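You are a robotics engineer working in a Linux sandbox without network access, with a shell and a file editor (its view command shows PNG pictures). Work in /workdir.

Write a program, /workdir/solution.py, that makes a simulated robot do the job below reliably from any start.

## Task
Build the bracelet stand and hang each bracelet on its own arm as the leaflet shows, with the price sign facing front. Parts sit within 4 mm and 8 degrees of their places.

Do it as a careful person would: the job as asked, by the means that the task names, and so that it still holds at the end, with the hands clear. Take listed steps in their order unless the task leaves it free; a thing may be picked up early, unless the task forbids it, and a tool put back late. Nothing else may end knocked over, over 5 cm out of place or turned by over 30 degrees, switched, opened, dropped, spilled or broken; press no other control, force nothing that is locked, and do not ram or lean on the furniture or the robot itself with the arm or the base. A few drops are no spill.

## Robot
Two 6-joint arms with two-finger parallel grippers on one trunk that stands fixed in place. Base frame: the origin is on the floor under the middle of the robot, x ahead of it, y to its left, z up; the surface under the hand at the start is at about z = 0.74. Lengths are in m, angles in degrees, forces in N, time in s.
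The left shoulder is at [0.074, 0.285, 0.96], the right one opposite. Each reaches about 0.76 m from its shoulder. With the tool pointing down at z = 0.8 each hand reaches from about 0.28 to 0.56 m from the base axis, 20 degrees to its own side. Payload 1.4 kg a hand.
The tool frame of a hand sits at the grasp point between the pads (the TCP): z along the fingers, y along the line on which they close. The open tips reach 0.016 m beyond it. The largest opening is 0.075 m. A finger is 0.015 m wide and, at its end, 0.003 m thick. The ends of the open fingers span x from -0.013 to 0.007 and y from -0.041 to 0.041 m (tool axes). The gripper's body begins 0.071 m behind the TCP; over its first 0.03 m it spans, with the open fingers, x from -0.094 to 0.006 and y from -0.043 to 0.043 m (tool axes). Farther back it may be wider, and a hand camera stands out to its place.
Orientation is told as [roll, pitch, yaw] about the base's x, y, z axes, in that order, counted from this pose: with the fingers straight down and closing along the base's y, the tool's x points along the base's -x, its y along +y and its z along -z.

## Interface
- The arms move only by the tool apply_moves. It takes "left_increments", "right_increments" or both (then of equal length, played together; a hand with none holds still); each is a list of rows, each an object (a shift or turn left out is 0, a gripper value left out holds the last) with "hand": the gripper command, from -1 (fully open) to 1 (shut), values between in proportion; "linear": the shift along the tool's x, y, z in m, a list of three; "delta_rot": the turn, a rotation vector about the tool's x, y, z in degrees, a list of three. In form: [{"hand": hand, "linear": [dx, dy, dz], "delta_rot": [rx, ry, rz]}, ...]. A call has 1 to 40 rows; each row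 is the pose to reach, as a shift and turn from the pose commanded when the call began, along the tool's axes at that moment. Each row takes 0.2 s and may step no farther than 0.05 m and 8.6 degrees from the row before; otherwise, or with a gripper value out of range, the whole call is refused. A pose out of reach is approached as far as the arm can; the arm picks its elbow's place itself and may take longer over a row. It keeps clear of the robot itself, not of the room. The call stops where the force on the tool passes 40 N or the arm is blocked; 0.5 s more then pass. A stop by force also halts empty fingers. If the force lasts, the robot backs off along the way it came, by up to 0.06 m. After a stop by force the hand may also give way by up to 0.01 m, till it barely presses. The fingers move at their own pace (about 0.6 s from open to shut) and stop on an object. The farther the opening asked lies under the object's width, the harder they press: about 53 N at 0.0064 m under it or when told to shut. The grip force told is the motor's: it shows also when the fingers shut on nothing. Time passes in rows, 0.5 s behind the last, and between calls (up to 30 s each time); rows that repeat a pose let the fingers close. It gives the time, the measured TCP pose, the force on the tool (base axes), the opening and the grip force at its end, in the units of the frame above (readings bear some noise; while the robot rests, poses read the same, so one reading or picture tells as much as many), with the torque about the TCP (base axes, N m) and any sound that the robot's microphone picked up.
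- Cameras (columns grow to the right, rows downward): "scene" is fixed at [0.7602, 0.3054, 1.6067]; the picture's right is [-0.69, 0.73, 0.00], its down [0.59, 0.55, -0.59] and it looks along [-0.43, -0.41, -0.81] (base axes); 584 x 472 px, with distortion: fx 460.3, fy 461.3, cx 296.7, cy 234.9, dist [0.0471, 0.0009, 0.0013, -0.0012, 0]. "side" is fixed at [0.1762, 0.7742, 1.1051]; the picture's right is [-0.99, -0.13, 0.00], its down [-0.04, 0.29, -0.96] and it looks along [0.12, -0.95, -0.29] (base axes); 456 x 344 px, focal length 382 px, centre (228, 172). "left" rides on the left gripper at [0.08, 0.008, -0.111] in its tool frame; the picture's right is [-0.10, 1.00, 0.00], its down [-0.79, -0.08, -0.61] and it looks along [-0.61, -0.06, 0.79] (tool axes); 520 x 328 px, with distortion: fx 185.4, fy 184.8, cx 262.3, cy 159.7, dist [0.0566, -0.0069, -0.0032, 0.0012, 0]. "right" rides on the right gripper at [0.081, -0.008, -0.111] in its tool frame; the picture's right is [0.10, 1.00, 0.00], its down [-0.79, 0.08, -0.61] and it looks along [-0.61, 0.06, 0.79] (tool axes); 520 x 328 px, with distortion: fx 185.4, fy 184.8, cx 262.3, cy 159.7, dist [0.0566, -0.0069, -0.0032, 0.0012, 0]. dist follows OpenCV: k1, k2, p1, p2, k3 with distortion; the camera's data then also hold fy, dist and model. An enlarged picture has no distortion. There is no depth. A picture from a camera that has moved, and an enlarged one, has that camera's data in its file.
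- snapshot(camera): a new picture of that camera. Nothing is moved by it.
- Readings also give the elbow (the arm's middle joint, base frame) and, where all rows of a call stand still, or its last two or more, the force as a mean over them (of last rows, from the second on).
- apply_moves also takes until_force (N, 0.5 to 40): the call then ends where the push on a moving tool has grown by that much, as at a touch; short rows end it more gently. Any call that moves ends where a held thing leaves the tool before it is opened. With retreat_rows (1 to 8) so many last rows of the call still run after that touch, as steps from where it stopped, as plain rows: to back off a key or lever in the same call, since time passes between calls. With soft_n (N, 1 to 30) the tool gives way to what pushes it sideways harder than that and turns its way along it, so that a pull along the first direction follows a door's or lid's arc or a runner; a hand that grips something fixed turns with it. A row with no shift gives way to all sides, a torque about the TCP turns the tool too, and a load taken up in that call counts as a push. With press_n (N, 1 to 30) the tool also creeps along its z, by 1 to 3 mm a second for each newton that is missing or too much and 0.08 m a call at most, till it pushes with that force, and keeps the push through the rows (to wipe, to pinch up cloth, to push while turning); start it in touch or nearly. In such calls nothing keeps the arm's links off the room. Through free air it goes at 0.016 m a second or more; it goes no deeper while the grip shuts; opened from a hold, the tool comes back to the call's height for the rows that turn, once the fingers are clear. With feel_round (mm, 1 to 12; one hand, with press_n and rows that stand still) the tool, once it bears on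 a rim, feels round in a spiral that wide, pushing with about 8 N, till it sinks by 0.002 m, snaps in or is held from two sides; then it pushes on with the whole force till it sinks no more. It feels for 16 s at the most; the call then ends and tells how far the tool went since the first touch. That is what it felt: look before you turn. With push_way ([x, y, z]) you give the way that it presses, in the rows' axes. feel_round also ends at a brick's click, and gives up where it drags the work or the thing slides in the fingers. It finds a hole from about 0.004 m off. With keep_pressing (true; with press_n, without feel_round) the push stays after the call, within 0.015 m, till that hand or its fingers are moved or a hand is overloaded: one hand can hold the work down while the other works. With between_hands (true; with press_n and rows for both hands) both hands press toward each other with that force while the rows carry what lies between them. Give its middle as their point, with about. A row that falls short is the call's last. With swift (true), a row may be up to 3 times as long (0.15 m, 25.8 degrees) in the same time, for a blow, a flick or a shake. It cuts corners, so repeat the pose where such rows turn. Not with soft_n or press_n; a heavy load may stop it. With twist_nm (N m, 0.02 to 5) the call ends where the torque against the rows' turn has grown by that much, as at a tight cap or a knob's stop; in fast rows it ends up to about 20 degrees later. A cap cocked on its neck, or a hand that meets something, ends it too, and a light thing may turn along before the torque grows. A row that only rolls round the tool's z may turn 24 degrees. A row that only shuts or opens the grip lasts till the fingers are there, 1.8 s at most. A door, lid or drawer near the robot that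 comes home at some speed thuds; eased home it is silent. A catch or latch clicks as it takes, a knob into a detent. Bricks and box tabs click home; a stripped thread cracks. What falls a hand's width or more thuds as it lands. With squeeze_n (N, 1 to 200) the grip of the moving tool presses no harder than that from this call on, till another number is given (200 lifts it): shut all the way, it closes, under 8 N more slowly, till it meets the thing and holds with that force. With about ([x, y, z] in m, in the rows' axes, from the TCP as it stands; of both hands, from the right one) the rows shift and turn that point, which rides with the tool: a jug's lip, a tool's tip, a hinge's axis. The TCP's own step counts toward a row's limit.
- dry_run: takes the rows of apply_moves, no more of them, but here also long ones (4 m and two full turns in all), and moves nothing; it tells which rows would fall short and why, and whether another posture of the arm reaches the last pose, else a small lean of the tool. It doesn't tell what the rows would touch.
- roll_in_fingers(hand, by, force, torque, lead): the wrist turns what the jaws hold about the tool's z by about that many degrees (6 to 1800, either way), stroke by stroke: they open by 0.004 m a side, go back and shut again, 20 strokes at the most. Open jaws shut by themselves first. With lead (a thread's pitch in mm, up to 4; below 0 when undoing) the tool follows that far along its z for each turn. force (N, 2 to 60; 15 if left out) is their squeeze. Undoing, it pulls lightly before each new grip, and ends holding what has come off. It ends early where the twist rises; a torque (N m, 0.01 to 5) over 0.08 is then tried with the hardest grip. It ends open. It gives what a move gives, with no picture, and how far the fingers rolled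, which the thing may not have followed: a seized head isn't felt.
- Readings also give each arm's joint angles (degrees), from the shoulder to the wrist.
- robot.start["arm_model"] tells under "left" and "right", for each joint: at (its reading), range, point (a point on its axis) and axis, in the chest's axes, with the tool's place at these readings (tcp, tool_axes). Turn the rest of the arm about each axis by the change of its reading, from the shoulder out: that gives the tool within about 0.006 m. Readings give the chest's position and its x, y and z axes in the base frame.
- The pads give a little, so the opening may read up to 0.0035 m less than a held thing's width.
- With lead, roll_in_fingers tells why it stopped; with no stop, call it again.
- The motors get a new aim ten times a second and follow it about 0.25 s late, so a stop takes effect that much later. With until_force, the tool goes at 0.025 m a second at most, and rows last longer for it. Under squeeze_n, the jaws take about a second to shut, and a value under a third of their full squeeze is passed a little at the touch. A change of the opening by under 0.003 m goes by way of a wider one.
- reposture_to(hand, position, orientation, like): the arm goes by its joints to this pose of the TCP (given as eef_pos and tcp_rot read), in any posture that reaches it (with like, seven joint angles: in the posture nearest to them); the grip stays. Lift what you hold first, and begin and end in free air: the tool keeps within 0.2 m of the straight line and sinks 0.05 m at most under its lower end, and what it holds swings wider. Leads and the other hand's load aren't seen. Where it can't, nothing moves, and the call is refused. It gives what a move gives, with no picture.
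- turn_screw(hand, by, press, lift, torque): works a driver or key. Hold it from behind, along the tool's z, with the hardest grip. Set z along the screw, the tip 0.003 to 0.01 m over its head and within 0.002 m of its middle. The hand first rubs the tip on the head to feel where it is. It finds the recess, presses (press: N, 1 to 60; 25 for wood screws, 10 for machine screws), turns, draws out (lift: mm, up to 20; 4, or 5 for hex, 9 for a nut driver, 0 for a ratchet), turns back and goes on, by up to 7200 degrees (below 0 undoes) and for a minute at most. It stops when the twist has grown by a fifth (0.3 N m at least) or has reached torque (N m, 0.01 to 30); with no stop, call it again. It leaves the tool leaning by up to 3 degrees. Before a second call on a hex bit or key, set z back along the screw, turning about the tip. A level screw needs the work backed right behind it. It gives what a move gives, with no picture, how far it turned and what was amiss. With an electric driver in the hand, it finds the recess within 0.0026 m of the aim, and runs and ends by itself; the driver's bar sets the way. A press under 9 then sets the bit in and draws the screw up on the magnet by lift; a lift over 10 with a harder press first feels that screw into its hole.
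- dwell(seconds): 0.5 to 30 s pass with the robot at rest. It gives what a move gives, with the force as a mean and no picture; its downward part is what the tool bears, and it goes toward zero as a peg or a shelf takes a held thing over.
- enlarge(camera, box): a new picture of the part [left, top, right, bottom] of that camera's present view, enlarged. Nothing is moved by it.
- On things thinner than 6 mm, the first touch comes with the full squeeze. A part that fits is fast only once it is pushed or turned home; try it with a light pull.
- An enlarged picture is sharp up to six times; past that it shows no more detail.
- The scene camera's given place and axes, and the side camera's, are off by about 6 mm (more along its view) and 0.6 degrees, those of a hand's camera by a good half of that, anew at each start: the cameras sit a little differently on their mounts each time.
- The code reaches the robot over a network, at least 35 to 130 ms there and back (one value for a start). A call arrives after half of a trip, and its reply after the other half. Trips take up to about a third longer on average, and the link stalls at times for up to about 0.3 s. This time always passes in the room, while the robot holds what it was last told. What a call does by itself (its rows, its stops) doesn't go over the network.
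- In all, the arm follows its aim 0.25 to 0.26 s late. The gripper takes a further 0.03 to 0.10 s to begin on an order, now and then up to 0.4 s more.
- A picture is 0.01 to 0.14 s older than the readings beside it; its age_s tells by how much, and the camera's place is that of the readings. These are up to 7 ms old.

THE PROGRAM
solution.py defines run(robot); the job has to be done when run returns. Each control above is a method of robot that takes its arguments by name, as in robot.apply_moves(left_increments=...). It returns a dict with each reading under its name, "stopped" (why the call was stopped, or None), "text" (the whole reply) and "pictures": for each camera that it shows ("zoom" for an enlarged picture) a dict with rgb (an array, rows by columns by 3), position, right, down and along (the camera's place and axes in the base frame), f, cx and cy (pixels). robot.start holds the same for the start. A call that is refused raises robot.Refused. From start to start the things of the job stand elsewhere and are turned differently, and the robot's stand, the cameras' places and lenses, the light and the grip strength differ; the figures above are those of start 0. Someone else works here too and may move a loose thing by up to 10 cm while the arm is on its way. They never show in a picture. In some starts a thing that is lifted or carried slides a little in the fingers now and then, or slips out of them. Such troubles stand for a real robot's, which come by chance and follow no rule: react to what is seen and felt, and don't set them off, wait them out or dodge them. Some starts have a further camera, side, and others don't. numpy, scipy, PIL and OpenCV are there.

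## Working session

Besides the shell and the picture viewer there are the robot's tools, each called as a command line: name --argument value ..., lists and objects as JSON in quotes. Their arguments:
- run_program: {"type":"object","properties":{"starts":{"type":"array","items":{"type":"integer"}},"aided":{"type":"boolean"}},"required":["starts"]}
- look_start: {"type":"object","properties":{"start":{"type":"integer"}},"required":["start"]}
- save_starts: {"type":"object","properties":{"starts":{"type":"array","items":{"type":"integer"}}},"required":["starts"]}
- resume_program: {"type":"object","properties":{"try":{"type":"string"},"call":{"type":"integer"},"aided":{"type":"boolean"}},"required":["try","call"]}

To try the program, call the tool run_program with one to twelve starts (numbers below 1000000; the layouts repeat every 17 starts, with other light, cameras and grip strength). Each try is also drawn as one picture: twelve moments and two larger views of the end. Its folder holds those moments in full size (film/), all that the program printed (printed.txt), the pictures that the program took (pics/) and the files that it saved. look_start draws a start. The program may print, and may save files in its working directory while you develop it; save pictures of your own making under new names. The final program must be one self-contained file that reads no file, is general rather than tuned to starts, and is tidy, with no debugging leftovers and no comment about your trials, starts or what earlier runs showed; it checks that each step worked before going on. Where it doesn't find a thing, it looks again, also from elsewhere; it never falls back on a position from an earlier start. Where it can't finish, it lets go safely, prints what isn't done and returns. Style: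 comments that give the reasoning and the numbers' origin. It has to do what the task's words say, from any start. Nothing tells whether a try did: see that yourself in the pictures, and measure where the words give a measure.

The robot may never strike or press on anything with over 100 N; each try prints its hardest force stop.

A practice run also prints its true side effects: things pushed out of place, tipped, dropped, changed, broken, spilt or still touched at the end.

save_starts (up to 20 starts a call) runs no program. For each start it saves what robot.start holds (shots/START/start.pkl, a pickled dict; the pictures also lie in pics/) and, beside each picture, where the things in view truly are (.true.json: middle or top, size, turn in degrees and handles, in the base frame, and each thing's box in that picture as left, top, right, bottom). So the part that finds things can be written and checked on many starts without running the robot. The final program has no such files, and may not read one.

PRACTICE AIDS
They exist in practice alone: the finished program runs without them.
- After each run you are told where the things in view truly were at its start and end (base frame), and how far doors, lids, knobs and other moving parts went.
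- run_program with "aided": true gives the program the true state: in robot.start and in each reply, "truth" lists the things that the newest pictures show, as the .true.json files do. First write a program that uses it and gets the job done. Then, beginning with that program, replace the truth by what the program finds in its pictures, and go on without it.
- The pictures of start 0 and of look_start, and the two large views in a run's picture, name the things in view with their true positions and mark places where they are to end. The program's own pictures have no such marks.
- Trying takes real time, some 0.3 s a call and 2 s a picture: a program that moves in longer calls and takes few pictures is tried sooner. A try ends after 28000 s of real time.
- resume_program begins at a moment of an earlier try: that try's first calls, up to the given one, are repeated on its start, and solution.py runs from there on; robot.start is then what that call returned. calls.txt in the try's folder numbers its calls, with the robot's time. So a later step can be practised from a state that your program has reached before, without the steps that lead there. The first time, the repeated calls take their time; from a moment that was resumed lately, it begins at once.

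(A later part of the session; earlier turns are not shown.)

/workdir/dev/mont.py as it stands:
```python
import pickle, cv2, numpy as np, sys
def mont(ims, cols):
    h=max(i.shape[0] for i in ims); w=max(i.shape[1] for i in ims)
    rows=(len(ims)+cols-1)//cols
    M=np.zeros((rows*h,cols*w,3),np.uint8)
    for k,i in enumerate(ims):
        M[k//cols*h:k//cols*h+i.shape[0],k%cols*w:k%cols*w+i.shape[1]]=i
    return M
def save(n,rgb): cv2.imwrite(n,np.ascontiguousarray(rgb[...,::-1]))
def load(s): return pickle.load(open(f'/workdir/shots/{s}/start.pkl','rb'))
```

View /workdir/v/a.png

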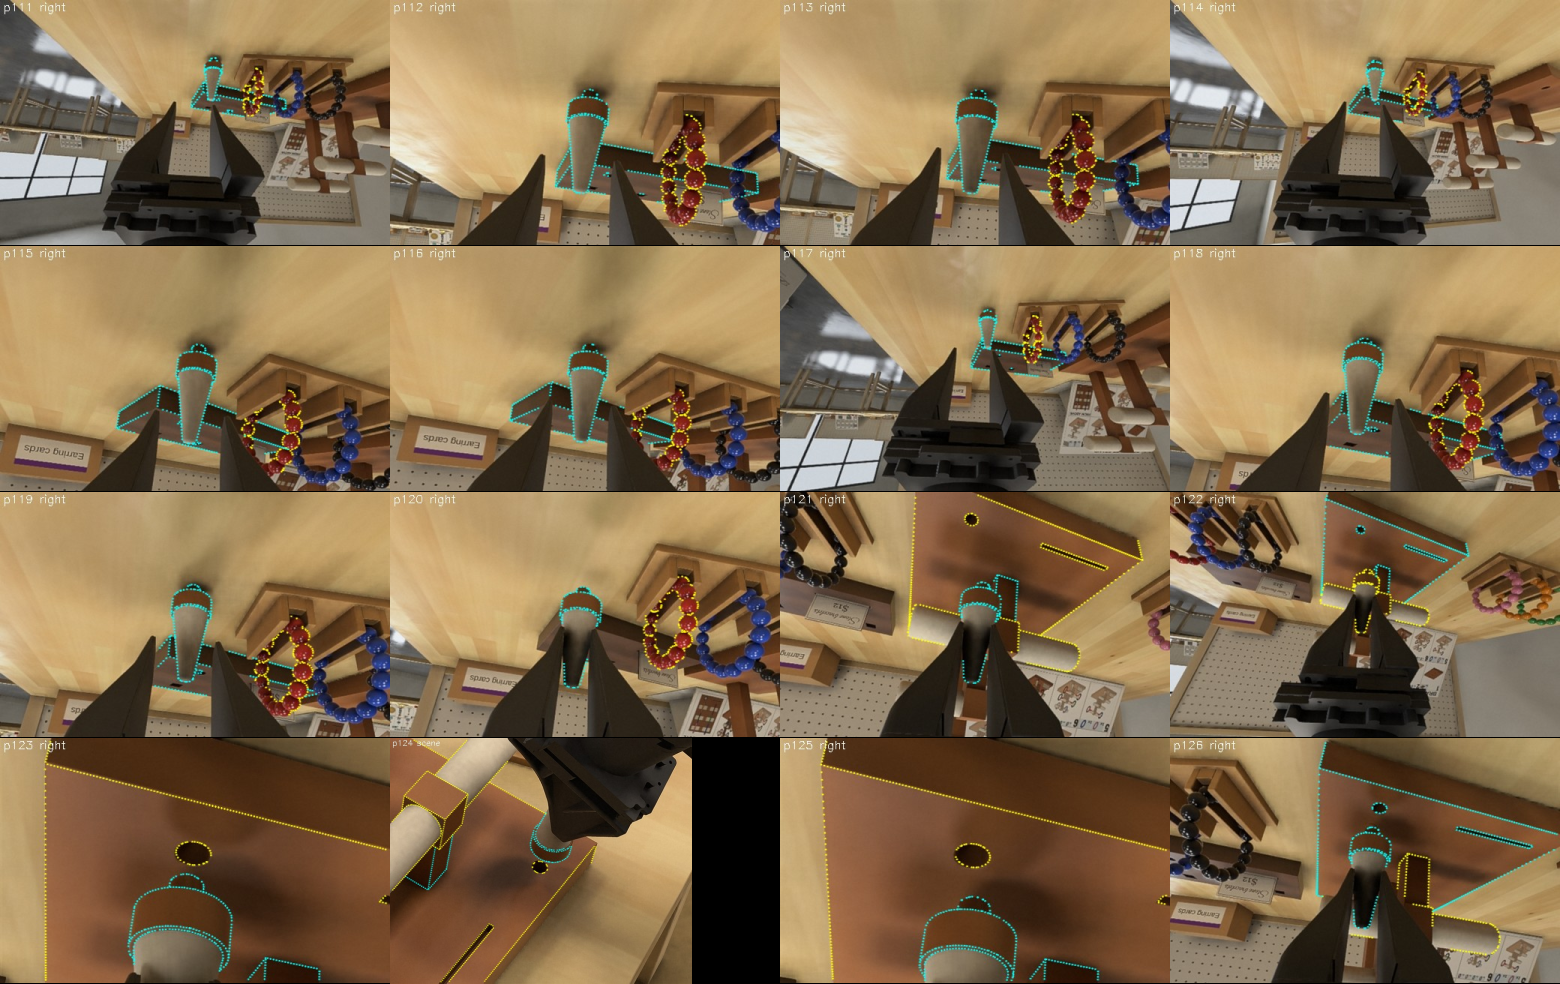

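```bash
cd /workdir && cat dev/dm.py; grep -n "slide" runs/031_start41/log.txt | cut -c1-120 | head -70; cat runs/031_start41/printed.txt | head -20
```

```text
import sys,cv2,glob
from mont import mont,save
d=glob.glob(f'/workdir/runs/{sys.argv[1]}*')[0]; cols=int(sys.argv[2]); ims=[]
for a in sys.argv[3:]:
    r=list(map(int,a.split('-')))
    for i in range(r[0],r[-1]+1):
        im=cv2.imread(f'{d}/dbg/{i:03d}.jpg')
        if im is not None:
            k=min(1560/cols/im.shape[1],1560/cols*.63/im.shape[0]); ims.append(cv2.resize(im[...,::-1],None,fx=k,fy=k,interpolation=cv2.INTER_AREA))
save('/workdir/v/a.png',mont(ims,cols))
25:  slide c42 miss [-2.   0.  -1.7] 0.3 deg Fz -0 w 38.1 
27:  slide c44 miss [ 0.1  0.2 -1.2] 0.2 deg Fz -0 w 38.1 
28:  slide c46 miss [ 2.7 -0.9  2.6] 0.5 deg Fz -1 w 23.4 kg 0.74
67:  slide c83 miss [1.  0.6 3.3] 0.5 deg Fz 1 w 23.4 kg 0.70
69:  slide c84 miss [1.5 0.6 3.3] 0.3 deg Fz 2 w 23.4 kg 0.70
71:  slide c85 miss [ 1.9 -0.2  3.1] 0.5 deg Fz 2 w 23.4 kg 0.70
80:  slide c92 miss [0.7 0.2 0.1] 0.4 deg Fz -1 w 38.2 
87:  slide c99 miss [-0.6  0.6 -2.2] 0.4 deg Fz -0 w 38.2 
89:  slide c101 miss [-0.5 -0.4 -0.4] 0.0 deg Fz 0 w 38.2 
90:  slide c103 miss [ 1.4 -0.   0.7] 0.3 deg Fz -1 w 23.0 kg 0.54
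122:  slide c133 miss [ 0.3  0.1 -2.8] 0.4 deg Fz -1 w 23.0 kg 0.56
124:  slide c134 miss [-0.  -0.3  2.4] 0.3 deg Fz 3 w 23.0 kg 0.56
133:  slide c142 miss [ 0.3  0.1 -0.6] 0.2 deg Fz -0 w 38.1 
140:  slide c149 miss [ 0.3 -0.3 -0.7] 0.2 deg Fz 1 w 38.1 
142:  slide c151 miss [ 0.7  0.7 -0.5] 0.2 deg Fz -0 w 38.1 
143:  slide c153 miss [ 2.8 -1.4  3.5] 0.7 deg Fz -0 w 23.2 kg 0.25
171:  slide c178 miss [0.5 0.5 0.6] 0.0 deg Fz -0 w 23.0 kg 0.26
173:  slide c179 miss [ 1.5  0.8 -0.9] 0.2 deg Fz -1 w 23.0 kg 0.26
175:  slide c180 miss [2.  1.9 0.3] 0.2 deg Fz -0 w 23.0 kg 0.26
177:  slide c181 miss [-0.7  0.1  2. ] 0.1 deg Fz 2 w 23.0 kg 0.26
183:  slide c185 miss [-0.  -0.1 -0.5] 0.1 deg Fz -0 w 38.1 
192:  slide c192 miss [-1.3 -0.7 -1.9] 0.2 deg Fz -0 w 45.1 
195:  slide c195 miss [-1.1  1.   2.4] 0.3 deg Fz -0 w 45.1 
207:  slide c206 miss [-3.5 -2.8 -5.9] 1.2 deg Fz 0 w 45.3 
209:  slide c208 miss [-3.3 -1.8 -1.3] 1.4 deg Fz 1 w 45.1 
210:  slide c210 miss [-1.2 -0.6 -7.7] 0.6 deg Fz -1 w 29.9 kg 0.84
248:  slide c246 miss [5.1 2.3 2.2] 0.6 deg Fz -0 w 29.9 kg 1.22
250:  slide c247 miss [ 3.4 -0.6 -2.5] 0.8 deg Fz -2 w 29.9 kg 1.22
252:  slide c248 miss [ 8.2 -0.3  5.8] 1.4 deg Fz 1 w 29.9 kg 1.22
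254:  slide c249 miss [ 3.7 -3.6 -5.4] 1.3 deg Fz -1 w 29.9 kg 1.22
256:  slide c250 miss [1.8 0.3 5.7] 0.8 deg Fz 0 w 29.9 kg 1.22
258:  slide c251 miss [ 3.4 -0.   3.1] 0.6 deg Fz 1 w 29.9 kg 1.22
260:  slide c252 miss [2.2 0.9 2.2] 0.8 deg Fz -2 w 29.9 kg 1.22
266:  slide c256 miss [-0.4 -1.2 -2.2] 0.7 deg Fz 2 w 45.0 
273:  slide c265 miss [-1.  -2.3 -1.8] 0.6 deg Fz -0 w 45.0 
275:  slide c267 miss [-2.  -1.1 -0.9] 1.2 deg Fz -1 w 45.0 
276:  slide c269 miss [1.3 2.  5.5] 0.7 deg Fz -1 w 29.8 kg 0.45
310:  slide c302 miss [0.9 0.4 2.2] 0.4 deg Fz 1 w 29.8 kg 0.63
316:  slide c306 miss [ 1.8 -0.4 -0.1] 0.5 deg Fz 1 w 44.6 
328:  slide c339 miss [-0.4  0.5 -0.4] 0.3 deg Fz 0 w 44.6 
330:  slide c341 miss [0.3 0.  2.2] 0.5 deg Fz 1 w 44.6 
331:  slide c343 miss [-2.4  0.4 -3.8] 0.4 deg Fz -1 w 30.1 kg 0.95
352:  slide c361 miss [ 1.1 -1.8  5.1] 0.4 deg Fz -0 w 29.9 kg 1.14
354:  slide c362 miss [0.2 0.8 1.7] 0.2 deg Fz -1 w 29.8 kg 1.14
364:  slide c370 miss [-0.3  0.1  0.7] 0.3 deg Fz -0 w 44.8 
371:  slide c378 miss [-8.  -2.5  7.2] 1.1 deg Fz -0 w 36.5 
373:  slide c380 miss [-7.7 -6.4  7.1] 2.2 deg Fz -0 w 36.5 
374:  slide c383 miss [-4.8 -0.2 11.1] 1.6 deg Fz -0 w 36.5 
383:  slide c415 miss [-7.3 -5.6  8.1] 1.9 deg Fz -1 w 35.8 
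385:  slide c417 miss [-7.2 -5.1  8.9] 1.6 deg Fz 0 w 35.8 
386:  slide c420 miss [-7.5 -1.4  7.5] 2.0 deg Fz 0 w 35.4 
395:  slide c452 miss [-6.3 -3.7  7.5] 1.2 deg Fz -1 w 35.7 
397:  slide c454 miss [-6.9 -3.4  7.5] 1.3 deg Fz 0 w 35.7 
398:  slide c456 miss [-2.3 -0.5 10.1] 1.3 deg Fz -1 w 17.4 kg 0.10
426:  slide c482 miss [-1.5  0.5  1.4] 0.7 deg Fz 0 w 17.4 kg 0.10
428:  slide c483 miss [-5.2 -0.6  1.1] 0.8 deg Fz 1 w 17.4 kg 0.10
430:  slide c484 miss [-4.7  0.1  0.9] 1.0 deg Fz 0 w 17.4 kg 0.10
432:  slide c485 miss [-6.  -0.1  1. ] 1.2 deg Fz 1 w 17.4 kg 0.10
434:  slide c486 miss [-6.9 -1.8  1.1] 1.1 deg Fz 2 w 17.4 kg 0.10
436:  slide c487 miss [-7.2 -1.6  1.3] 1.5 deg Fz 2 w 17.3 kg 0.10
438:  slide c488 miss [-5.4 -3.1  1.3] 1.4 deg Fz -1 w 17.3 kg 0.10
440:  slide c489 miss [ 3.1 -2.3  6.5] 1.0 deg Fz 1 w 17.3 kg 0.10
462:  slide c508 miss [-3.8  1.1  1.2] 0.8 deg Fz 0 w 17.3 kg 0.10
464:  slide c509 miss [-3.2  1.4  1.1] 1.2 deg Fz 1 w 17.3 kg 0.10
466:  slide c510 miss [-3.4  1.   1.1] 1.0 deg Fz 1 w 17.3 kg 0.10
468:  slide c511 miss [-4.  -0.5  0.8] 0.9 deg Fz 1 w 17.3 kg 0.10
470:  slide c512 miss [-2.8 -0.3  0.5] 1.0 deg Fz -0 w 17.3 kg 0.10
472:  slide c513 miss [-3.2 -0.7  1.6] 0.7 deg Fz 1 w 17.1 kg 0.10
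474:  slide c514 miss [-6.1 -1.3  1.3] 1.2 deg Fz 2 w 17.1 kg 0.10
476:  slide c515 miss [-1.3  2.4  3.9] 1.2 deg Fz 1 w 17.1 kg 0.10
truth: BAD cone [ 14.1 121.3 -13. ] 0 BAD sign [237.9 196.6  -2. ] -1 pin 346/-86! blu 406/22! bla 331/23! gre 295/-86! ora 302/-86! red 228/22!
tall:56 medium:50 short:43 [c198 p57 right arm: stopped in row 15 (right hand): the held thing left the tool; the commanded pose is now the measured one] bar:59 bar:50 [c307 p91 the bar has not been found] bar:37 [c383 p113 the cone is not between the fingers] [c420 p116 the cone is not between the fingers] [c570 p146 right arm: stopped in row 16 (right hand): the held thing left the tool; the commanded pose is now the measured one] [c624 p157 the cone is not in its place] [c682 p176 the cone is not between the fingers] [c738 p192 the cone is not between the fingers] [c795 p208 the cone is not in its place] | calls 853 cpu 149 real 2031
```

```bash
cd /workdir && grep -l reposture dev/*.py; grep -h "stopped in row\|commanded pose" runs/*/log.txt | sed 's/[0-9]\+/N/g' | sort | uniq -c | sort -rn | head -20; sed -n 1,226p src/a_geometry.py
```

```text
dev/exp2.py
      3   >> N apply_moves ['stops so far: N, the hardest at N N', 'stopped in row N (right hand): the force on the tool passed its limit at N N (the readings are from after the stop); the commanded pose is now the measured one']
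      2 Trying again: right arm: stopped in row N (right hand): the held thing left the tool; the commanded pose is now the measured one
      2 RECOVER N right arm: stopped in row N (right hand): the held thing left the tool; the commanded pose is now the measured one
      2   >> N apply_moves ['stopped in row N (right hand): the held thing left the tool; the commanded pose is now the measured one']
      1 tall:N medium:N short:N [cN pN right arm: stopped in row N (right hand): the held thing left the tool; the commanded pose is now the measured one] bar:N bar:N [cN pN the bar has not been found] bar:N [cN pN the cone is not between the fingers] [cN pN the cone is not between the fingers] [cN pN right arm: stopped in row N (right hand): the held thing left the tool; the commanded pose is now the measured one] [cN pN the cone is not in its place] [cN pN the cone is not between the fingers] [cN pN the cone is not between the fingers] [cN pN the cone is not in its place] | calls N cpu N real N
      1 tall:N medium:N short:N [cN pN left arm: pose out of reach] bar:N [cN pN left arm: stopped in row N (left hand): the held thing left the tool; the commanded pose is now the measured one] bar:N [cN pN the bar has not been found] bar:N cone:N sign:N pink:N blue:N black:N green:N orange:N red:N | calls N cpu N real N
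      1 Trying again: left arm: stopped in row N (left hand): the held thing left the tool; the commanded pose is now the measured one
      1 RECOVER N left arm: stopped in row N (left hand): the held thing left the tool; the commanded pose is now the measured one
      1   >> N apply_moves ['stopped in row N (left hand): the held thing left the tool; the commanded pose is now the measured one']
      1   >> N apply_moves ['head pan, tilt: [-N.N, N.N]', 'heard: thud', 'stopped in row N (right hand): the held thing left the tool; the commanded pose is now the measured one']
"""Builds the bracelet stand and hangs the bracelets as its leaflet shows.

The arms know their own place only to some millimetres and degrees, and the joints of the stand leave
0.3 mm of play a side, so everything is done by sight:
  * One Kalman filter holds the poses of all things, the arms' joint errors and the cameras' mounts.
    Every picture corrects it by matching the edges of the things' known shapes.
  * A planner samples grasps that suit both the picking and the placing, and passes a part from hand
    to hand where no single grasp does.
  * The motion layer takes the joints' friction out of small moves.
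Lengths are in metres and angles in degrees; only twists (shift, turn) hold radians.
"""
from collections import Counter, namedtuple
from contextlib import suppress
from functools import cached_property
from itertools import islice

import cv2
import numpy as np
from scipy.linalg import eigh
from scipy.ndimage import gaussian_filter1d, maximum_filter
from scipy.spatial import ConvexHull
from scipy.spatial.distance import cdist
from scipy.spatial.transform import Rotation

TABLE = 0.74
EYE, UP = np.eye(4), np.array([0, 0, 1.0])
RANDOM = np.random.default_rng(0)
norm, uniform, choice = np.linalg.norm, RANDOM.uniform, RANDOM.choice


class Trouble(Exception):
    """A step did not work. The job looks at how things stand and tries again."""


class Missing(Trouble):
    """A thing may not be where it was thought to be."""

    def __init__(self, body, why="is not in its place"):
        super().__init__(f"the {body.kind} {why}")
        self.body = body


# ---------------------------------------------------------------------------------------------- poses
# A pose is a 4x4 matrix. These helpers also take arrays and then give stacks of poses.

def at(x=0.0, y=0.0, z=0.0):
    x, y, z = np.broadcast_arrays(x, y, z)
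    T = np.empty(x.shape + (4, 4))
    T[...] = EYE
    T[..., 0, 3], T[..., 1, 3], T[..., 2, 3] = x, y, z
    return T


def turn(axis, degrees):
    a = np.radians(degrees)
    i, j = (axis + 1) % 3, (axis + 2) % 3
    T = at(np.zeros(np.shape(a)))
    T[..., i, i] = T[..., j, j] = np.cos(a)
    T[..., j, i] = np.sin(a)
    T[..., i, j] = -np.sin(a)
    return T


def rx(degrees):
    return turn(0, degrees)


def ry(degrees):
    return turn(1, degrees)


def rz(degrees):
    return turn(2, degrees)


def inv(T):
    U = np.zeros(T.shape)
    U[..., :3, :3] = T[..., :3, :3].swapaxes(-1, -2)
    U[..., :3, 3:] = -U[..., :3, :3] @ T[..., :3, 3:]
    U[..., 3, 3] = 1
    return U


def apply(T, points):
    return np.asarray(points) @ T[..., :3, :3].swapaxes(-1, -2) + T[..., None, :3, 3]


def chain(*sets):
    """All products of one pose from each set."""
    out = EYE[None]
    for s in sets:
        out = (out[:, None] @ np.reshape(s, (1, -1, 4, 4))).reshape(-1, 4, 4)
    return out


def from_twist(v):
    T = at(*v[:3])
    T[:3, :3] = cv2.Rodrigues(np.array(v[3:], float))[0]
    return T


def to_twist(T):
    return np.r_[T[:3, 3], Rotation.from_matrix(T[:3, :3]).as_rotvec()]


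def adjoint(T):
    """Carries a twist from the axes of T into those of its parent."""
    A = np.zeros((6, 6))
    A[:3, :3] = A[3:, 3:] = T[:3, :3]
    A[:3, 3:] = np.cross(T[:3, 3], T[:3, :3].T).T
    return A


def gap(A, B):
    """Distance and angle between two poses."""
    cos = ((A[..., :3, :3] * B[..., :3, :3]).sum((-1, -2)) - 1) / 2
    return norm(A[..., :3, 3] - B[..., :3, 3], axis=-1), np.degrees(np.arccos(np.clip(cos, -1, 1)))


def line(A, B, step):
    """Poses along the straight way from A (left out) to B."""
    v = to_twist(inv(A) @ B)
    n = int(max(norm(v[:3]), 0.2 * norm(v[3:])) / step) + 1
    return np.array([A @ from_twist(v * i / n) for i in range(1, n + 1)])


def spread(shift, degrees):
    """Covariance of a twist; each argument is one standard deviation or three."""
    return np.diag(np.r_[shift * np.ones(3), np.radians(degrees) * np.ones(3)] ** 2)


DOWN = ry(180)


def tool(x, y, z, yaw=0.0, tilt=0.0):
    """Tool pose with the fingers tilted from straight down toward the heading yaw."""
    return at(x, y, z) @ rz(yaw) @ ry(-np.asarray(tilt)) @ DOWN


# ----------------------------------------------------------------------------------------- kinematics
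# Link lengths and ranges are those of robot.start["arm_model"]. The joints are yaw, shoulder, elbow,
# wrist pitch, wrist swing and roll, counted alike for both arms.

SIDES = {"left": 1, "right": -1}
UPPER_ARM, FOREARM, FOREARM_BEND = 0.264, np.hypot(0.245, 0.06), np.degrees(np.arctan2(0.06, 0.245))
WRIST, TCP = 0.074, np.array([0.044, 0.0, 0.1663])
# The elbow is kept from its stretched position and the swing from the wrist's singular one.
LOW = np.array([-115, -86, 27, -85, -76, -115.0])
HIGH = np.array([115, 115, 172, 85, 76, 115.0])
JOINT_AXES = np.array([[0, 0, 1], [0, 1, 0], [0, 1, 0], [0, 1, 0], [-1, 0, 0], [0, 0, -1.0]])


def links(side, q):
    """The frames behind each of the six joints, and the tool's."""
    q = np.moveaxis(q, -1, 0)
    frames = [at(0.06, 0.3 * side, 0.96) @ rz(q[0])]
    for step in (at(0.02) @ ry(q[1]), at(z=UPPER_ARM) @ ry(q[2] - 90), at(0.245, 0, 0.06) @ ry(q[3] - 90),
                 at(z=-WRIST) @ rx(-q[4]), rz(-q[5]), DOWN @ at(*TCP)):
        frames.append(frames[-1] @ step)
    return frames


def forward(side, q):
    return links(side, q)[-1]


def inverse(side, T):
    """Joint angles for tool poses; NaN where a pose is too far."""
    R = T[..., :3, :3]
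    w = T[..., :3, 3] - R @ TCP - [0.06, 0.3 * side, 0.96]
    yaw = np.arctan2(w[..., 1], w[..., 0])
    outward = np.stack([np.cos(yaw), np.sin(yaw), 0 * yaw], -1)
    across = np.stack([-np.sin(yaw), np.cos(yaw), 0 * yaw], -1)
    tilt = np.arctan2((R[..., 2] * outward).sum(-1), -R[..., 2, 2])
    swing = -np.arcsin(np.clip((R[..., 2] * across).sum(-1), -1, 1))
    roll = np.arctan2((R[..., 0] * across).sum(-1), (R[..., 1] * across).sum(-1))
    r = np.hypot(w[..., 0], w[..., 1]) - 0.02 - WRIST * np.sin(tilt)
    h = w[..., 2] + WRIST * np.cos(tilt)
    cos = (r * r + h * h - UPPER_ARM ** 2 - FOREARM ** 2) / (2 * UPPER_ARM * FOREARM)
    bend = np.arccos(np.where(abs(cos) <= 1, cos, np.nan))
    shoulder = np.arctan2(r, h) - np.arctan2(FOREARM * np.sin(bend), UPPER_ARM + FOREARM * cos)
    elbow = bend + np.radians(FOREARM_BEND)
    return np.degrees(np.stack([yaw, shoulder, elbow, np.pi - tilt - shoulder - elbow, swing, roll], -1))


def headroom(q):
    """Degrees left to the nearest end of a joint's range; those of a nearly stretched elbow give little reach."""
    return np.nan_to_num(np.minimum((q - LOW) * [1, 1, 0.5, 1, 1, 1], HIGH - q).min(-1), nan=-99)


def jacobian(side, q):
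    """Twists of the six joints in the base frame, per radian, as columns."""
    frames = np.array(links(side, q)[:6])
    axes = (frames[:, :3, :3] @ JOINT_AXES[..., None])[..., 0]
    return np.c_[np.cross(frames[:, :3, 3], axes), axes].T


# Balls (x, y, z, radius) that fill the arm, by link. The sizes were measured in pictures of the robot.
ARM_BALLS = {
    1: [(0, 0, z, 0.042) for z in (0.07, 0.12, 0.17, 0.22)],
    2: [(0, 0, 0, 0.048), (0.05, 0, 0.05, 0.042), (0.1, 0, 0.06, 0.038), (0.15, 0, 0.06, 0.038),
        (0.2, 0, 0.06, 0.038), (0.245, 0, 0.06, 0.044)],
    3: [(0.04, 0, -0.03, 0.04), (0.05, 0, -0.074, 0.034), (0.078, 0, -0.074, 0.036), (0, 0, -0.074, 0.034)],
    6: [(-0.044, 0, -0.11, 0.033), (-0.044, 0, -0.14, 0.033), (-0.08, 0, -0.098, 0.02),  # motors
        (0.088, 0, -0.121, 0.027), (0.05, 0, -0.126, 0.014), (0.025, 0, -0.128, 0.013),  # camera and its rod
        (0.0, 0, -0.13, 0.013)]
       + [(x, y, -0.077, 0.016) for x in (-0.082, -0.057, -0.032, -0.007) for y in (-0.03, 0, 0.03)]
       + [(x, 0, -0.066, 0.011) for x in (-0.036, -0.02, -0.004)],
}
# A finger is a triangular plate that thickens toward its root; y counts outward from its pad.
FINGER_BALLS = np.array([(x, y, z, r) for z, y, r, xs in (
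    (0.0135, 0.001, 0.0027, (-0.002, 0.0045)), (0.007, 0.002, 0.004, (-0.009, -0.003, 0.0032)),
    (-0.001, 0.004, 0.005, (-0.016, -0.007, 0.002)), (-0.011, 0.007, 0.007, (-0.024, -0.012, 0.0)),
    (-0.024, 0.010, 0.0095, (-0.038, -0.02, -0.003)), (-0.04, 0.014, 0.012, (-0.062, -0.044, -0.025, -0.006)),
    (-0.06, 0.02, 0.017, (-0.047, -0.028, -0.009)), (-0.056, 0.014, 0.013, (-0.091, -0.07))) for x in xs])
RADII = np.r_[[b[3] for balls in ARM_BALLS.values() for b in balls], FINGER_BALLS[:, 3], FINGER_BALLS[:, 3]]
FINGERS = slice(-2 * len(FINGER_BALLS), None)
HAND = slice(FINGERS.start - len(ARM_BALLS[6]), None)
PALM = slice(HAND.start, FINGERS.start)
FULL_OPEN = 0.075


def arm_balls(side, q, opening):
    frames = links(side, q)
    fingers = [apply(frames[6] @ at(y=s * opening / 2), FINGER_BALLS[:, :3] * [1, s, 1]) for s in (1, -1)]
    return np.concatenate([apply(frames[k], np.array(b)[:, :3]) for k, b in ARM_BALLS.items()] + fingers, -2)
```

```bash
cd /workdir && sed -n 196,202p runs/031_start41/calls.txt | cut -c1-600; grep -n "slide" runs/031_start34/log.txt | cut -c1-120 | sed -n 18,70p
```

```text
196 448.0 s apply_moves
197 448.1 s dry_run
198 451.7 s apply_moves
199 454.5 s dry_run
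200 463.2 s apply_moves
201 463.3 s dry_run
202 466.3 s apply_moves
100:  slide c104 miss [1.2 0.1 0.5] 0.2 deg Fz -0 w 38.1 
102:  slide c106 miss [-0.4  0.5 -0.3] 0.1 deg Fz -2 w 38.1 
103:  slide c108 miss [ 2.5 -1.   1.9] 0.3 deg Fz -1 w 23.1 kg 0.29
124:  slide c127 miss [1.7 0.8 1.5] 0.2 deg Fz -0 w 23.1 kg 0.32
127:  slide c129 miss [1.1 0.4 0.3] 0.3 deg Fz -1 w 23.1 kg 0.32
130:  slide c131 miss [ 1.   0.3 -0.8] 0.3 deg Fz 0 w 23.1 kg 0.32
133:  slide c133 miss [ 1.1  0.1 -0.7] 0.2 deg Fz -1 w 23.1 kg 0.32
136:  slide c135 miss [-0.1 -0.3  2.3] 0.2 deg Fz 3 w 23.1 kg 0.32
149:  slide c147 miss [-1.9 -0.5 -0.8] 0.1 deg Fz -0 w 38.1 
157:  slide c156 miss [0.3 0.7 0.2] 0.4 deg Fz 0 w 38.5 
159:  slide c158 miss [0.3 0.4 0.2] 0.3 deg Fz 1 w 38.5 
160:  slide c160 miss [-27.2  -1.8  -0.3] 5.5 deg Fz 2 w 23.1 
161:  slide c161 miss [-28.8  -0.7   0.7] 6.0 deg Fz 2 w 23.1 
162:  slide c162 miss [-23.8  -3.4   1. ] 4.9 deg Fz -0 w 23.1 
167:  slide c165 miss [ 0.4 -0.5 -0.3] 0.4 deg Fz -0 w 37.1 
174:  slide c171 miss [ 0.4  0.1 -0.6] 0.2 deg Fz 0 w 37.1 
176:  slide c173 miss [-0.7  1.2 -1.6] 0.2 deg Fz 0 w 37.1 
177:  slide c176 miss [-0.1  0.2 -0. ] 0.3 deg Fz 1 w 37.4 
183:  slide c185 miss [-1.5 -0.5 -1.2] 0.3 deg Fz -0 w 45.1 
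185:  slide c187 miss [ 0.  -0.5  0.2] 0.2 deg Fz -0 w 45.1 
186:  slide c189 miss [ 0.6  0.4 -1. ] 0.2 deg Fz -0 w 29.7 kg 0.62
211:  slide c212 miss [ 0.8 -0.   2.1] 0.6 deg Fz 1 w 29.7 kg 0.68
217:  slide c216 miss [-1.9 -0.4 -0.2] 0.2 deg Fz -1 w 44.8 
226:  slide c225 miss [0.4 0.1 0. ] 0.5 deg Fz -0 w 44.4 
228:  slide c227 miss [-1.  -0.2  0.4] 0.2 deg Fz 1 w 44.4 
237:  slide c236 miss [-0.9  0.4  1.1] 0.2 deg Fz -0 w 44.8 
239:  slide c238 miss [0.9 2.8 2.5] 0.1 deg Fz -1 w 44.8 
240:  slide c240 miss [1.2 1.9 2. ] 0.4 deg Fz -1 w 29.7 kg 0.54
264:  slide c262 miss [-0.   0.3  2.1] 0.4 deg Fz 0 w 29.7 kg 0.50
269:  slide c265 miss [-0.   0.1  0.7] 0.2 deg Fz -0 w 44.8 
287:  slide c304 miss [-0.4 -1.6 -1.5] 0.1 deg Fz -1 w 45.1 
289:  slide c306 miss [ 3.  -0.6  0.4] 0.3 deg Fz -1 w 45.1 
290:  slide c308 miss [ 0.4 -0.1 -0.5] 0.1 deg Fz -1 w 29.7 kg 0.67
308:  slide c326 miss [ 0.7 -0.6  2.6] 0.3 deg Fz -0 w 29.7 kg 0.77
314:  slide c330 miss [-0.6 -0.7  3.6] 0.6 deg Fz -0 w 44.8 
321:  slide c337 miss [-4.6  3.5 -3.1] 0.8 deg Fz -1 w 29.7 
323:  slide c339 miss [-1.7 -1.3 -0.1] 0.3 deg Fz -1 w 29.7 
324:  slide c341 miss [-1.5  1.6 -1.9] 0.5 deg Fz -1 w 15.7 kg 0.10
372:  slide c388 miss [1.2 2.9 1.8] 0.7 deg Fz 0 w 15.7 kg 0.09
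375:  slide c390 miss [-0.7  2.3  0.7] 0.4 deg Fz -0 w 15.7 kg 0.09
378:  slide c392 miss [-0.2  1.9  0. ] 0.6 deg Fz -0 w 15.7 kg 0.09
381:  slide c394 miss [-0.2  1.5 -0.1] 0.6 deg Fz -1 w 15.7 kg 0.09
384:  slide c396 miss [-0.2  1.3  0.2] 0.7 deg Fz -1 w 15.7 kg 0.09
387:  slide c398 miss [-0.2  1.1 -0.5] 0.7 deg Fz -0 w 15.7 kg 0.09
390:  slide c400 miss [-1.2  0.1  2.4] 0.4 deg Fz 4 w 15.7 kg 0.09
402:  slide c410 miss [0.4 1.9 1.1] 0.4 deg Fz 0 w 29.7 
410:  slide c418 miss [-0.8  0.7  0.4] 0.1 deg Fz -0 w 16.4 
412:  slide c420 miss [-1.8  0.9 -0.5] 0.1 deg Fz -0 w 16.4 
413:  slide c422 miss [-2.6  0.5 -1.5] 0.2 deg Fz -0 w 2.1 kg 0.10
447:  slide c455 miss [0.1 0.9 0.8] 0.2 deg Fz -0 w 2.1 kg 0.10
449:  slide c456 miss [0.4 1.9 1.1] 0.3 deg Fz -0 w 2.1 kg 0.10
451:  slide c457 miss [0.9 2.5 1.1] 0.3 deg Fz 0 w 2.1 kg 0.10
453:  slide c458 miss [0.9 2.4 0.5] 0.3 deg Fz 0 w 2.1 kg 0.10
```

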